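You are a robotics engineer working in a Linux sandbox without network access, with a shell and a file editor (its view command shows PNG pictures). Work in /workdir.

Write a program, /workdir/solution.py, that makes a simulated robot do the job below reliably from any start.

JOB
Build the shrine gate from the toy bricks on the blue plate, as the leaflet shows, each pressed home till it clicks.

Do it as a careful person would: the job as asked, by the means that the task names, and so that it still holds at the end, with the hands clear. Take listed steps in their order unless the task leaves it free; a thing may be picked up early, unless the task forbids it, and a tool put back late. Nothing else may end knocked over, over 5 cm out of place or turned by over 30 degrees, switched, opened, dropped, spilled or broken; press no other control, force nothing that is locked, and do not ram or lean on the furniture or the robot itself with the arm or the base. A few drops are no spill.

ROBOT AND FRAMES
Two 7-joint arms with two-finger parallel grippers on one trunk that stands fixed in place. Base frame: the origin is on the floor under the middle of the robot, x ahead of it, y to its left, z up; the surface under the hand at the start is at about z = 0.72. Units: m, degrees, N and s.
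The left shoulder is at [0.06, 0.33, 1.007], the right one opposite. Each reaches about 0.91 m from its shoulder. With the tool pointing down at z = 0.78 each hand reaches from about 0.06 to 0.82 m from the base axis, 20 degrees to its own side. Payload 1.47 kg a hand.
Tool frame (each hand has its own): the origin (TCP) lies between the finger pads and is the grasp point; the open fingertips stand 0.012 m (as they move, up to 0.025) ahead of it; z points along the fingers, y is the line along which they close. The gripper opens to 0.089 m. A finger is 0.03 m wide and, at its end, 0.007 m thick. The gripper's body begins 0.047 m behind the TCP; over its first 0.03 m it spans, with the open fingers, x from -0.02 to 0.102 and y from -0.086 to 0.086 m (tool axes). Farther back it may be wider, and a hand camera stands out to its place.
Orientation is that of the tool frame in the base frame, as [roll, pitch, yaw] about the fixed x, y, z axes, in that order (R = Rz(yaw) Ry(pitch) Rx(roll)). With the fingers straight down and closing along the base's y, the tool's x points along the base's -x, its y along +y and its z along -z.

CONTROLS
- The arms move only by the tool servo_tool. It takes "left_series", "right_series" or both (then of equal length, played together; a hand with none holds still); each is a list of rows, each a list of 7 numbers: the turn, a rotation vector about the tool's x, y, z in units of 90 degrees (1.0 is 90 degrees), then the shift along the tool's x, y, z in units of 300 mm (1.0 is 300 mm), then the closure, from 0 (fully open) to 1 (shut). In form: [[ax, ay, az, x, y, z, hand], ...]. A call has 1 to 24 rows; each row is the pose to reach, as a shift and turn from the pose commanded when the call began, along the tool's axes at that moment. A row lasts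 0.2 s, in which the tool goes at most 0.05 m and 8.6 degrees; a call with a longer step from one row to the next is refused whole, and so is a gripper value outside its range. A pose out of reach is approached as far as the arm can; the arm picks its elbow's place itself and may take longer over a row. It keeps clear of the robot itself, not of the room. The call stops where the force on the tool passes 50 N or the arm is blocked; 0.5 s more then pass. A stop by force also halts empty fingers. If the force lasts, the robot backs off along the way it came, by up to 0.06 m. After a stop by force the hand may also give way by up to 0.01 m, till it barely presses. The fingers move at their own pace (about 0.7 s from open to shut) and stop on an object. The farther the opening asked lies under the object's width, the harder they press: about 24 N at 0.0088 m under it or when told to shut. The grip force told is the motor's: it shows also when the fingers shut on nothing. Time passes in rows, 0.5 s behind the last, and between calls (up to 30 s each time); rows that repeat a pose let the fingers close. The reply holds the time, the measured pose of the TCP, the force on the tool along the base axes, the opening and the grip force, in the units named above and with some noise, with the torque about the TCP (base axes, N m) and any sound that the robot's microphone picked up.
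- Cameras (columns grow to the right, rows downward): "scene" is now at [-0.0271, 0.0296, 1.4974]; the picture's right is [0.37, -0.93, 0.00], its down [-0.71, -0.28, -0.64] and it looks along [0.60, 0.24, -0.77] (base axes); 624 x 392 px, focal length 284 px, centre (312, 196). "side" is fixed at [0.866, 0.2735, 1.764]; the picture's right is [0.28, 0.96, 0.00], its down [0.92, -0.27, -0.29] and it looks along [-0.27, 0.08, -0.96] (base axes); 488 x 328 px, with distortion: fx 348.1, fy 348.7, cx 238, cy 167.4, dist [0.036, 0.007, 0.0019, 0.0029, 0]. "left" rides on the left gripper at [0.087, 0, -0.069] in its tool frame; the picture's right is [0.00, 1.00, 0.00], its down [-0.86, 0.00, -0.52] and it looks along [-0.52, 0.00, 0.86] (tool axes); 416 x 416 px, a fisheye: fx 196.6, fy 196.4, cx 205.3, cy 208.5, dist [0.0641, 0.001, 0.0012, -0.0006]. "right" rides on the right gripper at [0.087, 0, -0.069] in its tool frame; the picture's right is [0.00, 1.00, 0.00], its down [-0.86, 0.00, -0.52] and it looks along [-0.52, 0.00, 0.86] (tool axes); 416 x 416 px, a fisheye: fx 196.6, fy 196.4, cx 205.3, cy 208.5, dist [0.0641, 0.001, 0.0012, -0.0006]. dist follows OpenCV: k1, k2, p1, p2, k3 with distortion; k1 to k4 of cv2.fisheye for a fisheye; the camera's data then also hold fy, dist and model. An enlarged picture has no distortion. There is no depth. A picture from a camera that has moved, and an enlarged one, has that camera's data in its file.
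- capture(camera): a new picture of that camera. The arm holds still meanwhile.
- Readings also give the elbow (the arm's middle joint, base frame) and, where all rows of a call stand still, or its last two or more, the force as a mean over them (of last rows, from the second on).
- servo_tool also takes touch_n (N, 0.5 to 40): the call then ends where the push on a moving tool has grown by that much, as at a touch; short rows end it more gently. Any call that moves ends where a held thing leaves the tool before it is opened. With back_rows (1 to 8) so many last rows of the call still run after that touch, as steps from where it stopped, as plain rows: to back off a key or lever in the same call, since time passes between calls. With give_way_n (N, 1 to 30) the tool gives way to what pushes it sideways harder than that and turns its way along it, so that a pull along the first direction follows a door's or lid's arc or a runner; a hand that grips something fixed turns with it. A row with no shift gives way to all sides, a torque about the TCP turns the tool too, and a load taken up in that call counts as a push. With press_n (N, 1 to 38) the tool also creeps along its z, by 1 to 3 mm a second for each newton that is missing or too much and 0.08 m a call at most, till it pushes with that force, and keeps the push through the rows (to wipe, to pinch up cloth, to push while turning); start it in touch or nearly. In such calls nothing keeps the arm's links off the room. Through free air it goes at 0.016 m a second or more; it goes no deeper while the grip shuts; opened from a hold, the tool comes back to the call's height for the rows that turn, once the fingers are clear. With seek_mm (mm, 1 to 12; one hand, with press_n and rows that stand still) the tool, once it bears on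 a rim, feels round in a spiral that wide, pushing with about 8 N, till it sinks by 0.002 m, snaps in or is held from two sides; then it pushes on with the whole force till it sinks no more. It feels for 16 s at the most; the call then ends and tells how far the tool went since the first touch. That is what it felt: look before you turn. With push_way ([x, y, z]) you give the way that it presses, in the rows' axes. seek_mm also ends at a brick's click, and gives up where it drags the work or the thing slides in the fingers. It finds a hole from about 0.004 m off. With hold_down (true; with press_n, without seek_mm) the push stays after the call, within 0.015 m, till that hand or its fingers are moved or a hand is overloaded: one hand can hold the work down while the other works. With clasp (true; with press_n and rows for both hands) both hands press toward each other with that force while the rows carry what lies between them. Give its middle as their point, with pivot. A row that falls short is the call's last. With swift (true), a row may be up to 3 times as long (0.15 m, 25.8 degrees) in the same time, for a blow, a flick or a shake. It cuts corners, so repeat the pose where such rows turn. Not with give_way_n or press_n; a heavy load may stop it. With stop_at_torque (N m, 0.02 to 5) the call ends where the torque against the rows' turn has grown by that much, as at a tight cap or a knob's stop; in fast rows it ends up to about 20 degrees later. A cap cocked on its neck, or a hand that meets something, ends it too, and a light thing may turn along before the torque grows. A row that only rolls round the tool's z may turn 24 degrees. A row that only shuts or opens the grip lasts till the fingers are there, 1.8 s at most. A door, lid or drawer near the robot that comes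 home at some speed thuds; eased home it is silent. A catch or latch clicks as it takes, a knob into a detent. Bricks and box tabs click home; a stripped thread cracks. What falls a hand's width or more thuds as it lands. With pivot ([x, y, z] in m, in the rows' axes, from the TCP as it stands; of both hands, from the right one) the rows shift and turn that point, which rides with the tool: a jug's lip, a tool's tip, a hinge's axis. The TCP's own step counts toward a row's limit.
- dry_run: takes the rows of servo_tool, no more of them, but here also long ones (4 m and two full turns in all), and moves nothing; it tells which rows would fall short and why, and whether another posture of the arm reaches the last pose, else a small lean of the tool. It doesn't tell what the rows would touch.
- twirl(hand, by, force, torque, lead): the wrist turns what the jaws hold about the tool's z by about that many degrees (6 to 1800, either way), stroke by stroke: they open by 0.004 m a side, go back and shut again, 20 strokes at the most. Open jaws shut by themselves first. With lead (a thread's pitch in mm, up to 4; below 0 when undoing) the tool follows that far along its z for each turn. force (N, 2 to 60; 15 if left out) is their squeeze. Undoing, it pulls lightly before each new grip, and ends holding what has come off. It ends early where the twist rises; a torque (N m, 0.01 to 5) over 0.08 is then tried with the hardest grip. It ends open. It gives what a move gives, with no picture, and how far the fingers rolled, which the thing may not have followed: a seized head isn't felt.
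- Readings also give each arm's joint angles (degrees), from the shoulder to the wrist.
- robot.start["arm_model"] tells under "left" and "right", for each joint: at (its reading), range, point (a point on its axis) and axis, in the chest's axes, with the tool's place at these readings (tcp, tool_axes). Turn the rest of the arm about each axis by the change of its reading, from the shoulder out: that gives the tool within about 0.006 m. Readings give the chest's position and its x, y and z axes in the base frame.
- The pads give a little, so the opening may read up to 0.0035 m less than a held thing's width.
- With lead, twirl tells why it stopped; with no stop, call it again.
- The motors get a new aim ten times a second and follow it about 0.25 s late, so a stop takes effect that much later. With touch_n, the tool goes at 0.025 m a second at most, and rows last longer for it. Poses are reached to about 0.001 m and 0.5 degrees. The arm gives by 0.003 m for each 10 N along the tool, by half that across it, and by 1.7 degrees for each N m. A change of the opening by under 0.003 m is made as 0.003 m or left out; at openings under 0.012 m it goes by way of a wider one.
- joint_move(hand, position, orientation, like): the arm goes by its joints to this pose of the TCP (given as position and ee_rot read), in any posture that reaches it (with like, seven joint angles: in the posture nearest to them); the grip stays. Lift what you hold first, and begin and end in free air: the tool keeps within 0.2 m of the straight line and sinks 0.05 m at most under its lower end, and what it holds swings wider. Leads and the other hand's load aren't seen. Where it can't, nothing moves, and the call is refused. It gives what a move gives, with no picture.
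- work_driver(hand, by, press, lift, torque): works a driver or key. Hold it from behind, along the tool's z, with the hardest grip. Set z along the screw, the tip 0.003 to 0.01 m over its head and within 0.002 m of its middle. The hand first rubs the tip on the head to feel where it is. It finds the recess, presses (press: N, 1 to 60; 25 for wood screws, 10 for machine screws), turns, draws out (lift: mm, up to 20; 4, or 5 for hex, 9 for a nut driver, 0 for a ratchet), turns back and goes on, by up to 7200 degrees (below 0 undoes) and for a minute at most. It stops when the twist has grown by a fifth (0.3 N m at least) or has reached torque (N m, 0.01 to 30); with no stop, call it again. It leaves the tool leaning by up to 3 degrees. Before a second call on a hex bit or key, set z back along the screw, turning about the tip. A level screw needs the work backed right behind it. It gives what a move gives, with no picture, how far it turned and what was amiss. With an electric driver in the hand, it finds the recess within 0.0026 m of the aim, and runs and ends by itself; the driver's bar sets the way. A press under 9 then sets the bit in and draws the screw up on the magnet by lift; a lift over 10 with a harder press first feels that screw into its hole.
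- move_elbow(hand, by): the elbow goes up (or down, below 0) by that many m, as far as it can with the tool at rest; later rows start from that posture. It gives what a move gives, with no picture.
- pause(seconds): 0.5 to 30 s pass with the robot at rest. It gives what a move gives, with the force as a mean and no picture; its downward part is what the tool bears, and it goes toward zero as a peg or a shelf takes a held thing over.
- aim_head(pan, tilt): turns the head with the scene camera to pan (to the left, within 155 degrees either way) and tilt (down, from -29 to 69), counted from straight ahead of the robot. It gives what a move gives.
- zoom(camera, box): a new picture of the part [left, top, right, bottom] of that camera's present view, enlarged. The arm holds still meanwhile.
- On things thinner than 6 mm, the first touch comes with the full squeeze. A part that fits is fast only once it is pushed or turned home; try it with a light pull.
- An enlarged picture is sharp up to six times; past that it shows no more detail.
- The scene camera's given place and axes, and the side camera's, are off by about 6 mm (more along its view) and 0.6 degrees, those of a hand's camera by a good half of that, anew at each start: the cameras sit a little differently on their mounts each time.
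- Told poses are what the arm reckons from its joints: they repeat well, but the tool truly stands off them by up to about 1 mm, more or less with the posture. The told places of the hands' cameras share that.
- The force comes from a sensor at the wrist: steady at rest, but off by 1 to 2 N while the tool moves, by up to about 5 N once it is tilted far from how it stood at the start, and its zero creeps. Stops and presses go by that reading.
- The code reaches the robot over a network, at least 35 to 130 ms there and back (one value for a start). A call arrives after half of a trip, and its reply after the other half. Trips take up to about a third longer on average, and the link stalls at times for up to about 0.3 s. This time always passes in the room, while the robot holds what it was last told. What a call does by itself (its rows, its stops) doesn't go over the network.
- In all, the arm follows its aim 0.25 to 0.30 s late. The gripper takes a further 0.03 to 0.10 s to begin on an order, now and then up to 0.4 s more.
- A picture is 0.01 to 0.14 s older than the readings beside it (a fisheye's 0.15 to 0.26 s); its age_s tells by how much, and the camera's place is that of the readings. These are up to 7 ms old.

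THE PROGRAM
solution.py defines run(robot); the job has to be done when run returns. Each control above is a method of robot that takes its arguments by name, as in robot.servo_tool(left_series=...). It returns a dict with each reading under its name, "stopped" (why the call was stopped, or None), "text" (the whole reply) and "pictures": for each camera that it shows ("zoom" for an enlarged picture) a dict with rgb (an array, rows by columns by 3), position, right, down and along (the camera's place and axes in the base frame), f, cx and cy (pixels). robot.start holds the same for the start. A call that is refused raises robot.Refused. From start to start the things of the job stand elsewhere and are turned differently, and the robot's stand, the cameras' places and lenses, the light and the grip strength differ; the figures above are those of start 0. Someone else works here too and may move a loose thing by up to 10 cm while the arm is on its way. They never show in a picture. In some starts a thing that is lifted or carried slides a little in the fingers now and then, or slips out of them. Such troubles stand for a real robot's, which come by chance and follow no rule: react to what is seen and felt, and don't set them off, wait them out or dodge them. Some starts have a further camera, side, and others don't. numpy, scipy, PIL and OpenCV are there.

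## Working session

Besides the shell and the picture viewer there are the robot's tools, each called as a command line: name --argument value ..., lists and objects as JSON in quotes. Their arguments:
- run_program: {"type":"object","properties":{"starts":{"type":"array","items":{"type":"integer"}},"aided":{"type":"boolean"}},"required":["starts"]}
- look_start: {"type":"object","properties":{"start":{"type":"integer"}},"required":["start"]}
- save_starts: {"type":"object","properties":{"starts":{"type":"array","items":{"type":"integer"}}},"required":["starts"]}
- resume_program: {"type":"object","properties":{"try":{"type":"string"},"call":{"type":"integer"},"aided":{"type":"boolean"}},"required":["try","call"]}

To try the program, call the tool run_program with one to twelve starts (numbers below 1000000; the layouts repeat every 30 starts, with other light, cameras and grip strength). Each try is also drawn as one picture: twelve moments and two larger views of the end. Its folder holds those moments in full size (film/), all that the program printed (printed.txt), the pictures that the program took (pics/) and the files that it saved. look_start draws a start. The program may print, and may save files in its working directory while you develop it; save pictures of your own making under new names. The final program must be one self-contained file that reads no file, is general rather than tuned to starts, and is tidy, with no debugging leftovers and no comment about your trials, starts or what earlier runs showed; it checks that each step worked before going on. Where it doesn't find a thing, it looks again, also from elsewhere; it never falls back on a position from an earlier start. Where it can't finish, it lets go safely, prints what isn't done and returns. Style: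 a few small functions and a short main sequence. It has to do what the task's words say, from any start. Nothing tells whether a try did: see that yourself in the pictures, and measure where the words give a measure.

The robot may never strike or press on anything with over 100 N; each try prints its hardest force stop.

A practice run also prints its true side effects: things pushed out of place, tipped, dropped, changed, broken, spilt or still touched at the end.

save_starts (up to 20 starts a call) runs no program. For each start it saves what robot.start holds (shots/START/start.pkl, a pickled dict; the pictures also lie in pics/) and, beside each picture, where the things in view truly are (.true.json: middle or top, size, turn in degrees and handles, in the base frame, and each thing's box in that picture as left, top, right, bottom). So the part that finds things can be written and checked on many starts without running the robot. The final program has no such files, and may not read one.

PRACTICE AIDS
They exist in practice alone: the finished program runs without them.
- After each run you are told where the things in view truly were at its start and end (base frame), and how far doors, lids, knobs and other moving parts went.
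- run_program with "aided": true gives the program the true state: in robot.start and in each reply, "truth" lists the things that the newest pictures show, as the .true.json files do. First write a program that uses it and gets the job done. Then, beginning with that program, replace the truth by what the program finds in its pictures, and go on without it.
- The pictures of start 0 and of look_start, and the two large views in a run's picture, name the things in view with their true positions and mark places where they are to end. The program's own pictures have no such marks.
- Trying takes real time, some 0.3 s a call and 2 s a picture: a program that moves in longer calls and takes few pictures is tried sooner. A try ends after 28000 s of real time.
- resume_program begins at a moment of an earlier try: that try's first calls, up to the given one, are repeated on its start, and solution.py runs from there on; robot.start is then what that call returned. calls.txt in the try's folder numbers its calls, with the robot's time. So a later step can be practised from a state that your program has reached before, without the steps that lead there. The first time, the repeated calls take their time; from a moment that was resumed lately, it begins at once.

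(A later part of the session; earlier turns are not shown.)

run_program --starts '[224,225,226,227,228,229,230,231,232,233,234,235]'

```text
start 224: the program ran to its end; ended at 745 s after 437 calls; force stops 0; side effects: none; picture: runs/051_start224/film.png
truly, at the start (base frame, m): blue base plate middle [0.69, 0.359, 0.725], turned 71.0 degrees; grey two-by-two brick middle [0.62, 0.563, 0.732], turned -115.0 degrees; grey two-by-two brick middle [0.65, -0.015, 0.732], turned -95.0 degrees; red two-by-two brick middle [0.544, 0.42, 0.732], turned -97.0 degrees; red two-by-two brick middle [0.584, 0.63, 0.732], turned -51.0 degrees; red two-by-two brick middle [0.577, 0.357, 0.732], turned -57.0 degrees; red two-by-two brick middle [0.526, 0.16, 0.732], turned -75.0 degrees; red two-by-eight building plate middle [0.433, 0.161, 0.725], turned -93.0 degrees; yellow two-by-two brick middle [0.478, 0.491, 0.732], turned -75.0 degrees; red two-by-two brick middle [0.793, 0.408, 0.732], turned -95.0 degrees; red two-by-two brick middle [0.696, 0.48, 0.732], turned 70.0 degrees; red two-by-eight brick middle [0.678, 0.125, 0.732], turned 96.0 degrees; black two-by-four brick middle [0.51, 0.28, 0.732], turned -113.0 degrees; black two-by-three sloped brick middle [0.601, 0.096, 0.732], turned -95.0 degrees; black two-by-three sloped brick middle [0.744, 0.586, 0.732], turned 91.0 degrees; leaflet middle [0.311, 0.514, 0.853], turned 88.0 degrees
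truly, at the end (base frame, m): blue base plate middle [0.689, 0.356, 0.725], turned 71.0 degrees; grey two-by-two brick middle [0.699, 0.387, 0.738], turned -109.0 degrees; grey two-by-two brick middle [0.679, 0.326, 0.738], turned -19.0 degrees; red two-by-two brick middle [0.699, 0.387, 0.777], turned -19.0 degrees; red two-by-two brick middle [0.678, 0.326, 0.802], turned 161.0 degrees; red two-by-two brick middle [0.699, 0.387, 0.757], turned -19.0 degrees; red two-by-two brick middle [0.699, 0.387, 0.802], turned -19.0 degrees; red two-by-eight building plate middle [0.689, 0.356, 0.789], turned -109.0 degrees; yellow two-by-two brick middle [0.689, 0.356, 0.802], turned -19.0 degrees; red two-by-two brick middle [0.679, 0.326, 0.776], turned 162.0 degrees; red two-by-two brick middle [0.679, 0.326, 0.757], turned -19.0 degrees; red two-by-eight brick middle [0.689, 0.356, 0.821], turned 71.0 degrees; black two-by-four brick middle [0.689, 0.356, 0.841], turned -109.0 degrees; black two-by-three sloped brick middle [0.707, 0.41, 0.841], turned 71.0 degrees; black two-by-three sloped brick middle [0.671, 0.303, 0.841], turned -109.0 degrees; leaflet middle [0.311, 0.514, 0.853], turned 88.0 degrees
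The shrine gate is built.

start 225: the program ran to its end; ended at 1304 s after 700 calls; force stops 0; side effects: none; picture: runs/051_start225/film.png
truly, at the start (base frame, m): blue base plate middle [0.625, 0.356, 0.725], turned 83.0 degrees; grey two-by-two brick middle [0.619, 0.565, 0.732], turned -108.0 degrees; grey two-by-two brick middle [0.492, 0.139, 0.732], turned -75.0 degrees; red two-by-two brick middle [0.729, 0.624, 0.732], turned -118.0 degrees; red two-by-two brick middle [0.534, 0.311, 0.732], turned -72.0 degrees; red two-by-two brick middle [0.501, 0.226, 0.732], turned -120.0 degrees; red two-by-eight building plate middle [0.563, 0.034, 0.725], turned -91.0 degrees; yellow two-by-two brick middle [0.556, 0.581, 0.732], turned -108.0 degrees; red two-by-two brick middle [0.702, 0.433, 0.732], turned -109.0 degrees; red two-by-two brick middle [0.682, 0.519, 0.732], turned 126.0 degrees; red two-by-eight brick middle [0.814, 0.113, 0.732], turned 83.0 degrees; black two-by-four brick middle [0.673, 0.204, 0.732], turned -97.0 degrees; black two-by-three sloped brick middle [0.717, 0.099, 0.732], turned -58.0 degrees; black two-by-three sloped brick middle [0.749, 0.508, 0.732], turned 61.0 degrees; leaflet middle [0.37, 0.546, 0.866], turned 158.0 degrees; toy box middle [0.29, -0.062, 0.809], turned 90.0 degrees
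truly, at the end (base frame, m): blue base plate middle [0.619, 0.352, 0.725], turned 83.0 degrees; grey two-by-two brick middle [0.623, 0.384, 0.738], turned 173.0 degrees; grey two-by-two brick middle [0.615, 0.32, 0.738], turned -7.0 degrees; red two-by-two brick middle [0.615, 0.32, 0.757], turned 173.0 degrees; red two-by-two brick middle [0.615, 0.32, 0.802], turned 83.0 degrees; red two-by-two brick middle [0.623, 0.384, 0.777], turned -7.0 degrees; red two-by-two brick middle [0.615, 0.32, 0.777], turned 173.0 degrees; red two-by-eight building plate middle [0.619, 0.352, 0.789], turned -97.0 degrees; yellow two-by-two brick middle [0.619, 0.352, 0.802], turned 173.0 degrees; red two-by-two brick middle [0.623, 0.384, 0.757], turned 173.0 degrees; red two-by-two brick middle [0.623, 0.384, 0.802], turned 173.0 degrees; red two-by-eight brick middle [0.619, 0.352, 0.821], turned 83.0 degrees; black two-by-four brick middle [0.619, 0.352, 0.841], turned -97.0 degrees; black two-by-three sloped brick middle [0.612, 0.296, 0.841], turned -97.0 degrees; black two-by-three sloped brick middle [0.626, 0.408, 0.841], turned 83.0 degrees; leaflet middle [0.378, 0.545, 0.853], turned 158.0 degrees
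The shrine gate is built.

start 226: the program ran to its end; ended at 925 s after 526 calls; force stops 0; side effects: none; picture: runs/051_start226/film.png
truly, at the start (base frame, m): blue base plate middle [0.642, 0.39, 0.725], turned 83.0 degrees; grey two-by-two brick middle [0.684, 0.586, 0.732], turned -94.0 degrees; grey two-by-two brick middle [0.719, -0.005, 0.732], turned -62.0 degrees; red two-by-two brick middle [0.48, 0.388, 0.732], turned -87.0 degrees; red two-by-two brick middle [0.661, 0.679, 0.732], turned -108.0 degrees; red two-by-two brick middle [0.56, 0.297, 0.732], turned -85.0 degrees; red two-by-two brick middle [0.5, 0.271, 0.732], turned -81.0 degrees; red two-by-eight building plate middle [0.535, 0.032, 0.725], turned -83.0 degrees; yellow two-by-two brick middle [0.553, 0.554, 0.732], turned -99.0 degrees; red two-by-two brick middle [0.76, 0.39, 0.732], turned -54.0 degrees; red two-by-two brick middle [0.508, 0.478, 0.732], turned 119.0 degrees; red two-by-eight brick middle [0.767, 0.199, 0.732], turned 83.0 degrees; black two-by-four brick middle [0.63, 0.221, 0.732], turned -56.0 degrees; black two-by-three sloped brick middle [0.697, 0.063, 0.732], turned -110.0 degrees; black two-by-three sloped brick middle [0.77, 0.456, 0.732], turned 92.0 degrees; leaflet middle [0.331, 0.495, 0.853], turned 87.0 degrees
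truly, at the end (base frame, m): blue base plate middle [0.64, 0.388, 0.725], turned 85.0 degrees; grey two-by-two brick middle [0.643, 0.42, 0.738], turned 175.0 degrees; grey two-by-two brick middle [0.636, 0.357, 0.738], turned -95.0 degrees; red two-by-two brick middle [0.636, 0.357, 0.802], turned 175.0 degrees; red two-by-two brick middle [0.636, 0.357, 0.776], turned -95.0 degrees; red two-by-two brick middle [0.642, 0.42, 0.757], turned -5.0 degrees; red two-by-two brick middle [0.642, 0.42, 0.776], turned -5.0 degrees; red two-by-eight building plate middle [0.639, 0.388, 0.789], turned -95.0 degrees; yellow two-by-two brick middle [0.639, 0.389, 0.802], turned 175.0 degrees; red two-by-two brick middle [0.636, 0.357, 0.757], turned -5.0 degrees; red two-by-two brick middle [0.642, 0.42, 0.802], turned 175.0 degrees; red two-by-eight brick middle [0.639, 0.389, 0.821], turned 85.0 degrees; black two-by-four brick middle [0.639, 0.389, 0.841], turned -95.0 degrees; black two-by-three sloped brick middle [0.634, 0.333, 0.841], turned -95.0 degrees; black two-by-three sloped brick middle [0.644, 0.444, 0.841], turned 85.0 degrees; leaflet middle [0.331, 0.495, 0.853], turned 87.0 degrees
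Setback: the left arm did not get where it should (stopped in row 5 (left hand): the held thing left the tool; the commanded pose is now the measured one).
The shrine gate is built.

start 227: the program ran to its end; ended at 1025 s after 542 calls; force stops 0; side effects: none; picture: runs/051_start227/film.png
truly, at the start (base frame, m): blue base plate middle [0.634, 0.365, 0.725], turned 89.0 degrees; grey two-by-two brick middle [0.723, 0.564, 0.732], turned -100.0 degrees; grey two-by-two brick middle [0.694, 0.133, 0.732], turned -86.0 degrees; red two-by-two brick middle [0.55, 0.415, 0.732], turned -81.0 degrees; red two-by-two brick middle [0.618, 0.574, 0.732], turned -87.0 degrees; red two-by-two brick middle [0.552, 0.354, 0.732], turned -77.0 degrees; red two-by-two brick middle [0.485, 0.253, 0.732], turned -112.0 degrees; red two-by-eight building plate middle [0.52, 0.082, 0.725], turned -87.0 degrees; yellow two-by-two brick middle [0.555, 0.503, 0.732], turned -91.0 degrees; red two-by-two brick middle [0.79, 0.42, 0.732], turned -89.0 degrees; red two-by-two brick middle [0.707, 0.39, 0.732], turned 61.0 degrees; red two-by-eight brick middle [0.794, 0.143, 0.732], turned 71.0 degrees; black two-by-four brick middle [0.637, 0.221, 0.732], turned -78.0 degrees; black two-by-three sloped brick middle [0.704, 0.208, 0.732], turned -89.0 degrees; black two-by-three sloped brick middle [0.806, 0.487, 0.732], turned 103.0 degrees; leaflet middle [0.41, 0.568, 0.853], turned 91.0 degrees
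truly, at the end (base frame, m): blue base plate middle [0.632, 0.361, 0.725], turned 89.0 degrees; grey two-by-two brick middle [0.631, 0.329, 0.738], turned 179.0 degrees; grey two-by-two brick middle [0.632, 0.393, 0.738], turned -1.0 degrees; red two-by-two brick middle [0.632, 0.393, 0.802], turned -2.0 degrees; red two-by-two brick middle [0.631, 0.329, 0.802], turned 179.0 degrees; red two-by-two brick middle [0.632, 0.393, 0.776], turned -1.0 degrees; red two-by-two brick middle [0.631, 0.329, 0.757], turned 179.0 degrees; red two-by-eight building plate middle [0.632, 0.361, 0.789], turned -91.0 degrees; yellow two-by-two brick middle [0.632, 0.361, 0.802], turned 179.0 degrees; red two-by-two brick middle [0.631, 0.329, 0.777], turned -91.0 degrees; red two-by-two brick middle [0.632, 0.393, 0.757], turned 179.0 degrees; red two-by-eight brick middle [0.632, 0.361, 0.821], turned 89.0 degrees; black two-by-four brick middle [0.632, 0.361, 0.841], turned -91.0 degrees; black two-by-three sloped brick middle [0.633, 0.417, 0.84], turned 89.0 degrees; black two-by-three sloped brick middle [0.63, 0.305, 0.841], turned -91.0 degrees; leaflet middle [0.41, 0.568, 0.853], turned 91.0 degrees
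Setback: the left arm did not get where it should (stopped in row 7 (left hand): the held thing left the tool; the commanded pose is now the measured one).
Setback: the left arm did not get where it should (stopped in row 10 (left hand): the held thing left the tool; the commanded pose is now the measured one).
The shrine gate is built.

start 228: the program ran to its end; ended at 859 s after 487 calls; force stops 0; side effects: none; picture: runs/051_start228/film.png
truly, at the start (base frame, m): blue base plate middle [0.634, 0.348, 0.725], turned 88.0 degrees; grey two-by-two brick middle [0.673, 0.574, 0.732], turned -119.0 degrees; grey two-by-two brick middle [0.576, 0.033, 0.732], turned -112.0 degrees; red two-by-two brick middle [0.565, 0.408, 0.732], turned -96.0 degrees; red two-by-two brick middle [0.57, 0.644, 0.732], turned -49.0 degrees; red two-by-two brick middle [0.548, 0.294, 0.732], turned -73.0 degrees; red two-by-two brick middle [0.5, 0.21, 0.732], turned -94.0 degrees; red two-by-eight building plate middle [0.482, 0.096, 0.725], turned -124.0 degrees; yellow two-by-two brick middle [0.539, 0.477, 0.732], turned -60.0 degrees; red two-by-two brick middle [0.746, 0.443, 0.732], turned -87.0 degrees; red two-by-two brick middle [0.631, 0.492, 0.732], turned 97.0 degrees; red two-by-eight brick middle [0.751, 0.045, 0.732], turned 61.0 degrees; black two-by-four brick middle [0.621, 0.19, 0.732], turned -65.0 degrees; black two-by-three sloped brick middle [0.591, 0.11, 0.732], turned -72.0 degrees; black two-by-three sloped brick middle [0.796, 0.505, 0.732], turned 108.0 degrees; leaflet middle [0.334, 0.46, 0.853], turned 84.0 degrees
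truly, at the end (base frame, m): blue base plate middle [0.629, 0.346, 0.725], turned 89.0 degrees; grey two-by-two brick middle [0.63, 0.378, 0.738], turned -91.0 degrees; grey two-by-two brick middle [0.628, 0.314, 0.738], turned -1.0 degrees; red two-by-two brick middle [0.628, 0.315, 0.777], turned 179.0 degrees; red two-by-two brick middle [0.628, 0.315, 0.802], turned 179.0 degrees; red two-by-two brick middle [0.63, 0.379, 0.802], turned -1.0 degrees; red two-by-two brick middle [0.63, 0.379, 0.777], turned -1.0 degrees; red two-by-eight building plate middle [0.629, 0.347, 0.789], turned -91.0 degrees; yellow two-by-two brick middle [0.629, 0.347, 0.802], turned 179.0 degrees; red two-by-two brick middle [0.628, 0.315, 0.757], turned 179.0 degrees; red two-by-two brick middle [0.63, 0.379, 0.757], turned -1.0 degrees; red two-by-eight brick middle [0.629, 0.347, 0.821], turned 89.0 degrees; black two-by-four brick middle [0.629, 0.347, 0.841], turned -91.0 degrees; black two-by-three sloped brick middle [0.63, 0.403, 0.841], turned 89.0 degrees; black two-by-three sloped brick middle [0.628, 0.291, 0.841], turned -91.0 degrees; toy mallet middle [0.25, -0.264, 0.859], turned 90.0 degrees
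Setback: the yellow 2x2 brick is not where it was seen.
The shrine gate is built.

start 229: the program ran to its end; ended at 1039 s after 576 calls; force stops 0; side effects: none; picture: runs/051_start229/film.png
truly, at the start (base frame, m): blue base plate middle [0.64, 0.325, 0.725], turned 92.0 degrees; grey two-by-two brick middle [0.65, 0.568, 0.732], turned -70.0 degrees; grey two-by-two brick middle [0.661, -0.013, 0.732], turned -128.0 degrees; red two-by-two brick middle [0.554, 0.409, 0.732], turned -91.0 degrees; red two-by-two brick middle [0.55, 0.618, 0.732], turned -68.0 degrees; red two-by-two brick middle [0.551, 0.36, 0.732], turned -97.0 degrees; red two-by-two brick middle [0.502, 0.197, 0.732], turned -99.0 degrees; red two-by-eight building plate middle [0.456, 0.074, 0.725], turned -92.0 degrees; yellow two-by-two brick middle [0.565, 0.476, 0.732], turned -92.0 degrees; red two-by-two brick middle [0.734, 0.413, 0.732], turned -122.0 degrees; red two-by-two brick middle [0.636, 0.494, 0.732], turned 71.0 degrees; red two-by-eight brick middle [0.752, 0.142, 0.732], turned 53.0 degrees; black two-by-four brick middle [0.554, 0.273, 0.732], turned -93.0 degrees; black two-by-three sloped brick middle [0.585, 0.093, 0.732], turned -63.0 degrees; black two-by-three sloped brick middle [0.741, 0.587, 0.732], turned 98.0 degrees; leaflet middle [0.359, 0.517, 0.853], turned 74.0 degrees
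truly, at the end (base frame, m): blue base plate middle [0.638, 0.321, 0.725], turned 92.0 degrees; grey two-by-two brick middle [0.636, 0.353, 0.738], turned -178.0 degrees; grey two-by-two brick middle [0.639, 0.289, 0.738], turned -178.0 degrees; red two-by-two brick middle [0.636, 0.353, 0.757], turned -178.0 degrees; red two-by-two brick middle [0.639, 0.289, 0.802], turned -178.0 degrees; red two-by-two brick middle [0.639, 0.289, 0.777], turned -178.0 degrees; red two-by-two brick middle [0.636, 0.353, 0.802], turned 2.0 degrees; red two-by-eight building plate middle [0.638, 0.321, 0.789], turned -88.0 degrees; yellow two-by-two brick middle [0.638, 0.321, 0.802], turned -178.0 degrees; red two-by-two brick middle [0.639, 0.289, 0.757], turned -178.0 degrees; red two-by-two brick middle [0.636, 0.353, 0.777], turned 2.0 degrees; red two-by-eight brick middle [0.638, 0.321, 0.821], turned 92.0 degrees; black two-by-four brick middle [0.638, 0.321, 0.841], turned -88.0 degrees; black two-by-three sloped brick middle [0.636, 0.377, 0.841], turned 92.0 degrees; black two-by-three sloped brick middle [0.64, 0.265, 0.841], turned -88.0 degrees; toy mallet middle [0.25, -0.264, 0.859], turned 90.0 degrees
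Setback: the hand met something on the way down.
Setback: the left arm did not get where it should (stopped in row 6 (left hand): the held thing left the tool; the commanded pose is now the measured one).
Setback: the red 2x8 plate is not where it was seen.
The shrine gate is built.

start 230: the program ran to its end; ended at 825 s after 477 calls; force stops 0; side effects: none; picture: runs/051_start230/film.png
truly, at the start (base frame, m): blue base plate middle [0.665, 0.349, 0.725], turned 75.0 degrees; grey two-by-two brick middle [0.691, 0.613, 0.732], turned -100.0 degrees; grey two-by-two brick middle [0.515, 0.006, 0.732], turned -57.0 degrees; red two-by-two brick middle [0.56, 0.436, 0.732], turned -67.0 degrees; red two-by-two brick middle [0.629, 0.631, 0.732], turned -75.0 degrees; red two-by-two brick middle [0.5, 0.364, 0.732], turned -119.0 degrees; red two-by-two brick middle [0.657, 0.225, 0.732], turned -107.0 degrees; red two-by-eight building plate middle [0.429, 0.198, 0.725], turned -82.0 degrees; yellow two-by-two brick middle [0.532, 0.543, 0.732], turned -84.0 degrees; red two-by-two brick middle [0.673, 0.477, 0.732], turned -100.0 degrees; red two-by-two brick middle [0.673, 0.542, 0.732], turned 119.0 degrees; red two-by-eight brick middle [0.695, 0.034, 0.732], turned 114.0 degrees; black two-by-four brick middle [0.509, 0.258, 0.732], turned -107.0 degrees; black two-by-three sloped brick middle [0.75, 0.184, 0.732], turned -66.0 degrees; black two-by-three sloped brick middle [0.811, 0.475, 0.732], turned 122.0 degrees; leaflet middle [0.327, 0.519, 0.853], turned 88.0 degrees
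truly, at the end (base frame, m): blue base plate middle [0.665, 0.348, 0.725], turned 75.0 degrees; grey two-by-two brick middle [0.673, 0.379, 0.738], turned 165.0 degrees; grey two-by-two brick middle [0.657, 0.317, 0.738], turned -105.0 degrees; red two-by-two brick middle [0.673, 0.379, 0.777], turned -15.0 degrees; red two-by-two brick middle [0.657, 0.317, 0.802], turned 166.0 degrees; red two-by-two brick middle [0.673, 0.379, 0.802], turned -14.0 degrees; red two-by-two brick middle [0.673, 0.379, 0.757], turned -14.0 degrees; red two-by-eight building plate middle [0.665, 0.348, 0.789], turned -104.0 degrees; yellow two-by-two brick middle [0.665, 0.348, 0.802], turned 165.0 degrees; red two-by-two brick middle [0.657, 0.317, 0.757], turned 165.0 degrees; red two-by-two brick middle [0.657, 0.317, 0.776], turned 166.0 degrees; red two-by-eight brick middle [0.665, 0.347, 0.821], turned 76.0 degrees; black two-by-four brick middle [0.665, 0.347, 0.841], turned -104.0 degrees; black two-by-three sloped brick middle [0.679, 0.402, 0.841], turned 76.0 degrees; black two-by-three sloped brick middle [0.651, 0.293, 0.841], turned -104.0 degrees; leaflet middle [0.327, 0.519, 0.853], turned 88.0 degrees
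Setback: the left arm did not get where it should (stopped in row 3 (left hand): the held thing left the tool; the commanded pose is now the measured one).
The shrine gate is built.

start 231: the program ran to its end; ended at 870 s after 489 calls; force stops 1, the hardest at 50 N; side effects: none; picture: runs/051_start231/film.png
truly, at the start (base frame, m): blue base plate middle [0.696, 0.339, 0.725], turned 77.0 degrees; grey two-by-two brick middle [0.653, 0.561, 0.732], turned -76.0 degrees; grey two-by-two brick middle [0.738, -0.009, 0.732], turned -60.0 degrees; red two-by-two brick middle [0.603, 0.336, 0.732], turned -86.0 degrees; red two-by-two brick middle [0.582, 0.602, 0.732], turned -97.0 degrees; red two-by-two brick middle [0.612, 0.439, 0.732], turned -91.0 degrees; red two-by-two brick middle [0.601, 0.252, 0.732], turned -66.0 degrees; red two-by-eight building plate middle [0.553, 0.035, 0.725], turned -91.0 degrees; yellow two-by-two brick middle [0.497, 0.355, 0.732], turned -80.0 degrees; red two-by-two brick middle [0.689, 0.485, 0.732], turned -59.0 degrees; red two-by-two brick middle [0.553, 0.498, 0.732], turned 119.0 degrees; red two-by-eight brick middle [0.668, 0.116, 0.732], turned 88.0 degrees; black two-by-four brick middle [0.508, 0.286, 0.732], turned -63.0 degrees; black two-by-three sloped brick middle [0.609, 0.149, 0.732], turned -82.0 degrees; black two-by-three sloped brick middle [0.805, 0.475, 0.732], turned 83.0 degrees; leaflet middle [0.308, 0.4, 0.853], turned 88.0 degrees
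truly, at the end (base frame, m): blue base plate middle [0.693, 0.339, 0.725], turned 78.0 degrees; grey two-by-two brick middle [0.7, 0.37, 0.738], turned -12.0 degrees; grey two-by-two brick middle [0.687, 0.307, 0.738], turned 78.0 degrees; red two-by-two brick middle [0.7, 0.37, 0.802], turned -12.0 degrees; red two-by-two brick middle [0.686, 0.307, 0.802], turned 168.0 degrees; red two-by-two brick middle [0.687, 0.307, 0.757], turned 167.0 degrees; red two-by-two brick middle [0.7, 0.37, 0.757], turned -12.0 degrees; red two-by-eight building plate middle [0.693, 0.339, 0.789], turned -102.0 degrees; yellow two-by-two brick middle [0.693, 0.339, 0.802], turned -102.0 degrees; red two-by-two brick middle [0.7, 0.37, 0.776], turned -103.0 degrees; red two-by-two brick middle [0.687, 0.307, 0.777], turned 167.0 degrees; red two-by-eight brick middle [0.693, 0.339, 0.821], turned 78.0 degrees; black two-by-four brick middle [0.693, 0.339, 0.841], turned -102.0 degrees; black two-by-three sloped brick middle [0.705, 0.393, 0.84], turned 78.0 degrees; black two-by-three sloped brick middle [0.681, 0.284, 0.841], turned -102.0 degrees; leaflet middle [0.308, 0.4, 0.853], turned 88.0 degrees
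Setback: the red 2x2 brick did not meet the studs of its seat.
The shrine gate is built.

start 232: the program ran to its end; ended at 791 s after 456 calls; force stops 1, the hardest at 50 N; side effects: none; picture: runs/051_start232/film.png
truly, at the start (base frame, m): blue base plate middle [0.676, 0.339, 0.725], turned 71.0 degrees; grey two-by-two brick middle [0.596, 0.578, 0.732], turned -94.0 degrees; grey two-by-two brick middle [0.695, 0.042, 0.732], turned -79.0 degrees; red two-by-two brick middle [0.555, 0.411, 0.732], turned -90.0 degrees; red two-by-two brick middle [0.582, 0.662, 0.732], turned -50.0 degrees; red two-by-two brick middle [0.576, 0.342, 0.732], turned -84.0 degrees; red two-by-two brick middle [0.645, 0.123, 0.732], turned -107.0 degrees; red two-by-eight building plate middle [0.481, 0.071, 0.725], turned -105.0 degrees; yellow two-by-two brick middle [0.544, 0.542, 0.732], turned -75.0 degrees; red two-by-two brick middle [0.736, 0.502, 0.732], turned -124.0 degrees; red two-by-two brick middle [0.649, 0.482, 0.732], turned 88.0 degrees; red two-by-eight brick middle [0.807, 0.135, 0.732], turned 104.0 degrees; black two-by-four brick middle [0.563, 0.264, 0.732], turned -88.0 degrees; black two-by-three sloped brick middle [0.679, 0.195, 0.732], turned -73.0 degrees; black two-by-three sloped brick middle [0.81, 0.47, 0.732], turned 51.0 degrees; leaflet middle [0.388, 0.395, 0.853], turned 92.0 degrees
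truly, at the end (base frame, m): blue base plate middle [0.673, 0.338, 0.725], turned 72.0 degrees; grey two-by-two brick middle [0.683, 0.368, 0.738], turned 162.0 degrees; grey two-by-two brick middle [0.663, 0.307, 0.738], turned -18.0 degrees; red two-by-two brick middle [0.683, 0.368, 0.802], turned -18.0 degrees; red two-by-two brick middle [0.663, 0.307, 0.802], turned 162.0 degrees; red two-by-two brick middle [0.683, 0.368, 0.757], turned -18.0 degrees; red two-by-two brick middle [0.663, 0.307, 0.777], turned -18.0 degrees; red two-by-eight building plate middle [0.673, 0.338, 0.789], turned -108.0 degrees; yellow two-by-two brick middle [0.673, 0.338, 0.802], turned -18.0 degrees; red two-by-two brick middle [0.683, 0.368, 0.776], turned -108.0 degrees; red two-by-two brick middle [0.663, 0.307, 0.757], turned 162.0 degrees; red two-by-eight brick middle [0.673, 0.338, 0.821], turned 72.0 degrees; black two-by-four brick middle [0.673, 0.338, 0.841], turned -108.0 degrees; black two-by-three sloped brick middle [0.69, 0.391, 0.841], turned 72.0 degrees; black two-by-three sloped brick middle [0.655, 0.284, 0.841], turned -108.0 degrees; leaflet middle [0.388, 0.395, 0.853], turned 92.0 degrees
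The shrine gate is built.

start 233: the program ran to its end; ended at 754 s after 460 calls; force stops 0; side effects: none; picture: runs/051_start233/film.png
truly, at the start (base frame, m): blue base plate middle [0.632, 0.303, 0.725], turned 85.0 degrees; grey two-by-two brick middle [0.741, 0.533, 0.732], turned -101.0 degrees; grey two-by-two brick middle [0.57, 0.013, 0.732], turned -82.0 degrees; red two-by-two brick middle [0.584, 0.428, 0.732], turned -75.0 degrees; red two-by-two brick middle [0.69, 0.636, 0.732], turned -94.0 degrees; red two-by-two brick middle [0.523, 0.357, 0.732], turned -89.0 degrees; red two-by-two brick middle [0.592, 0.138, 0.732], turned -68.0 degrees; red two-by-eight building plate middle [0.454, 0.19, 0.725], turned -84.0 degrees; yellow two-by-two brick middle [0.543, 0.519, 0.732], turned -97.0 degrees; red two-by-two brick middle [0.763, 0.474, 0.732], turned -87.0 degrees; red two-by-two brick middle [0.507, 0.432, 0.732], turned 72.0 degrees; red two-by-eight brick middle [0.709, 0.028, 0.732], turned 126.0 degrees; black two-by-four brick middle [0.516, 0.292, 0.732], turned -90.0 degrees; black two-by-three sloped brick middle [0.712, 0.146, 0.732], turned -74.0 degrees; black two-by-three sloped brick middle [0.812, 0.545, 0.732], turned 105.0 degrees; leaflet middle [0.318, 0.557, 0.853], turned 91.0 degrees
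truly, at the end (base frame, m): blue base plate middle [0.629, 0.301, 0.725], turned 87.0 degrees; grey two-by-two brick middle [0.627, 0.269, 0.738], turned -93.0 degrees; grey two-by-two brick middle [0.631, 0.333, 0.738], turned -3.0 degrees; red two-by-two brick middle [0.631, 0.333, 0.757], turned -3.0 degrees; red two-by-two brick middle [0.627, 0.269, 0.802], turned -3.0 degrees; red two-by-two brick middle [0.627, 0.269, 0.777], turned -93.0 degrees; red two-by-two brick middle [0.627, 0.269, 0.757], turned -3.0 degrees; red two-by-eight building plate middle [0.629, 0.301, 0.789], turned -93.0 degrees; yellow two-by-two brick middle [0.629, 0.301, 0.802], turned 177.0 degrees; red two-by-two brick middle [0.631, 0.333, 0.802], turned 177.0 degrees; red two-by-two brick middle [0.631, 0.333, 0.776], turned -3.0 degrees; red two-by-eight brick middle [0.629, 0.301, 0.821], turned 87.0 degrees; black two-by-four brick middle [0.629, 0.301, 0.841], turned -93.0 degrees; black two-by-three sloped brick middle [0.632, 0.357, 0.841], turned 87.0 degrees; black two-by-three sloped brick middle [0.626, 0.245, 0.841], turned -94.0 degrees
The shrine gate is built.

start 234: the program ran to its end; ended at 879 s after 518 calls; force stops 0; side effects: none; picture: runs/051_start234/film.png
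truly, at the start (base frame, m): blue base plate middle [0.675, 0.333, 0.725], turned 93.0 degrees; grey two-by-two brick middle [0.732, 0.575, 0.732], turned -112.0 degrees; grey two-by-two brick middle [0.741, -0.009, 0.732], turned -91.0 degrees; red two-by-two brick middle [0.6, 0.454, 0.732], turned -72.0 degrees; red two-by-two brick middle [0.714, 0.664, 0.732], turned -91.0 degrees; red two-by-two brick middle [0.555, 0.374, 0.732], turned -88.0 degrees; red two-by-two brick middle [0.55, 0.155, 0.732], turned -81.0 degrees; red two-by-eight building plate middle [0.538, 0.049, 0.725], turned -94.0 degrees; yellow two-by-two brick middle [0.612, 0.559, 0.732], turned -83.0 degrees; red two-by-two brick middle [0.78, 0.376, 0.732], turned -73.0 degrees; red two-by-two brick middle [0.733, 0.505, 0.732], turned 83.0 degrees; red two-by-eight brick middle [0.708, 0.157, 0.732], turned 86.0 degrees; black two-by-four brick middle [0.6, 0.248, 0.732], turned -86.0 degrees; black two-by-three sloped brick middle [0.609, 0.17, 0.732], turned -76.0 degrees; black two-by-three sloped brick middle [0.558, 0.583, 0.732], turned 89.0 degrees; leaflet middle [0.383, 0.37, 0.853], turned 98.0 degrees
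truly, at the end (base frame, m): blue base plate middle [0.672, 0.329, 0.725], turned 92.0 degrees; grey two-by-two brick middle [0.67, 0.361, 0.738], turned -178.0 degrees; grey two-by-two brick middle [0.673, 0.297, 0.738], turned 2.0 degrees; red two-by-two brick middle [0.67, 0.361, 0.757], turned 2.0 degrees; red two-by-two brick middle [0.67, 0.361, 0.802], turned 2.0 degrees; red two-by-two brick middle [0.67, 0.361, 0.776], turned -178.0 degrees; red two-by-two brick middle [0.673, 0.297, 0.802], turned -178.0 degrees; red two-by-eight building plate middle [0.671, 0.329, 0.789], turned -88.0 degrees; yellow two-by-two brick middle [0.671, 0.329, 0.802], turned -178.0 degrees; red two-by-two brick middle [0.673, 0.297, 0.777], turned -178.0 degrees; red two-by-two brick middle [0.673, 0.297, 0.757], turned 2.0 degrees; red two-by-eight brick middle [0.671, 0.329, 0.821], turned 92.0 degrees; black two-by-four brick middle [0.671, 0.329, 0.841], turned -88.0 degrees; black two-by-three sloped brick middle [0.669, 0.385, 0.84], turned 92.0 degrees; black two-by-three sloped brick middle [0.674, 0.273, 0.841], turned -88.0 degrees; leaflet middle [0.383, 0.37, 0.853], turned 98.0 degrees
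The shrine gate is built.

start 235: the program ran to its end; ended at 778 s after 457 calls; force stops 0; side effects: none; picture: runs/051_start235/film.png
truly, at the start (base frame, m): blue base plate middle [0.688, 0.313, 0.725], turned 83.0 degrees; grey two-by-two brick middle [0.613, 0.567, 0.732], turned -115.0 degrees; grey two-by-two brick middle [0.635, -0.022, 0.732], turned -93.0 degrees; red two-by-two brick middle [0.609, 0.341, 0.732], turned -123.0 degrees; red two-by-two brick middle [0.496, 0.586, 0.732], turned -92.0 degrees; red two-by-two brick middle [0.61, 0.236, 0.732], turned -92.0 degrees; red two-by-two brick middle [0.619, 0.115, 0.732], turned -67.0 degrees; red two-by-eight building plate middle [0.483, 0.125, 0.725], turned -96.0 degrees; yellow two-by-two brick middle [0.629, 0.439, 0.732], turned -106.0 degrees; red two-by-two brick middle [0.565, 0.405, 0.732], turned -58.0 degrees; red two-by-two brick middle [0.51, 0.388, 0.732], turned 93.0 degrees; red two-by-eight brick middle [0.747, 0.129, 0.732], turned 98.0 degrees; black two-by-four brick middle [0.506, 0.265, 0.732], turned -119.0 degrees; black two-by-three sloped brick middle [0.686, 0.146, 0.732], turned -84.0 degrees; black two-by-three sloped brick middle [0.764, 0.561, 0.732], turned 72.0 degrees; leaflet middle [0.321, 0.504, 0.853], turned 85.0 degrees
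truly, at the end (base frame, m): blue base plate middle [0.685, 0.313, 0.725], turned 83.0 degrees; grey two-by-two brick middle [0.689, 0.345, 0.738], turned -97.0 degrees; grey two-by-two brick middle [0.681, 0.281, 0.738], turned -7.0 degrees; red two-by-two brick middle [0.689, 0.345, 0.802], turned -7.0 degrees; red two-by-two brick middle [0.681, 0.281, 0.802], turned 173.0 degrees; red two-by-two brick middle [0.689, 0.345, 0.757], turned -7.0 degrees; red two-by-two brick middle [0.681, 0.281, 0.777], turned -7.0 degrees; red two-by-eight building plate middle [0.685, 0.313, 0.789], turned -97.0 degrees; yellow two-by-two brick middle [0.685, 0.313, 0.802], turned 173.0 degrees; red two-by-two brick middle [0.681, 0.281, 0.757], turned -7.0 degrees; red two-by-two brick middle [0.689, 0.345, 0.777], turned 173.0 degrees; red two-by-eight brick middle [0.685, 0.313, 0.821], turned 83.0 degrees; black two-by-four brick middle [0.685, 0.313, 0.841], turned -97.0 degrees; black two-by-three sloped brick middle [0.692, 0.369, 0.84], turned 83.0 degrees; black two-by-three sloped brick middle [0.678, 0.257, 0.841], turned -97.0 degrees; leaflet middle [0.321, 0.504, 0.853], turned 85.0 degrees
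The shrine gate is built.
```

```bash
cd /workdir && ls runs/051_start231 && for s in 224 225 226 227 228 229 230 231 232 233 234 235; do d=runs/051_start$s; echo "$s clicks: $(grep -c -i click $d/calls.txt) thud: $(grep -c -i thud $d/calls.txt) left-tool: $(grep -c -i 'left the tool' $d/calls.txt)"; done; head -c 1200 runs/051_start231/calls.txt; echo; grep -n -i -E "force|50" runs/051_start231/calls.txt | grep -i stop | head -5 | cut -c1-400
```

```text
calls.txt
film
film.png
pics
printed.txt
solution.py
224 clicks: 0 thud: 0 left-tool: 0
225 clicks: 0 thud: 0 left-tool: 0
226 clicks: 0 thud: 0 left-tool: 0
227 clicks: 0 thud: 0 left-tool: 0
228 clicks: 0 thud: 0 left-tool: 0
229 clicks: 0 thud: 0 left-tool: 0
230 clicks: 0 thud: 0 left-tool: 0
231 clicks: 0 thud: 0 left-tool: 0
232 clicks: 0 thud: 0 left-tool: 0
233 clicks: 0 thud: 0 left-tool: 0
234 clicks: 0 thud: 0 left-tool: 0
235 clicks: 0 thud: 0 left-tool: 0
1 2.0 s servo_tool
2 3.5 s servo_tool
3 4.7 s servo_tool
4 8.6 s servo_tool
5 13.3 s servo_tool
6 13.4 s capture
7 13.7 s zoom
8 17.2 s servo_tool
9 17.4 s capture
10 17.6 s zoom
11 21.1 s servo_tool
12 21.3 s capture
13 21.5 s zoom
14 35.9 s servo_tool
15 37.4 s move_elbow
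16 39.0 s servo_tool
17 39.2 s zoom
18 42.9 s servo_tool
19 47.1 s servo_tool
20 47.3 s zoom
21 77.7 s servo_tool
22 81.8 s servo_tool
23 81.9 s zoom
24 83.5 s servo_tool
25 85.7 s servo_tool
26 87.3 s servo_tool
27 88.6 s servo_tool
28 91.0 s servo_tool
29 92.7 s servo_tool
30 94.4 s servo_tool
31 99.2 s servo_tool
32 100.3 s servo_tool
33 101.6 s servo_tool
34 103.2 s servo_tool
35 107.6 s servo_tool
36 107.7 s zoom
37 109.1 s servo_tool
38 111.4 s servo_tool
39 112.5 s servo_tool
40 113.8 s servo_tool
41 116.1 s servo_tool
42 117.6 s servo_tool
43 119.3 s servo_tool
44 124.2 s servo_tool
45 125.3 s servo_tool
46 126.5 s servo_tool
47 128.4 s servo_tool
48 131.7 s servo_tool
49 135.4 s servo_tool
50 135.6 s zoom
51 137.1 s servo_tool
52 139.4 s servo_tool
53 140.5 s servo_tool
54 141.7 s servo_tool
55 144.3 s servo_tool
56 146.4 s servo_tool
57 148.1 s servo_tool
58 152.6 s servo_tool
59 153.7 s servo_tool
60 
```

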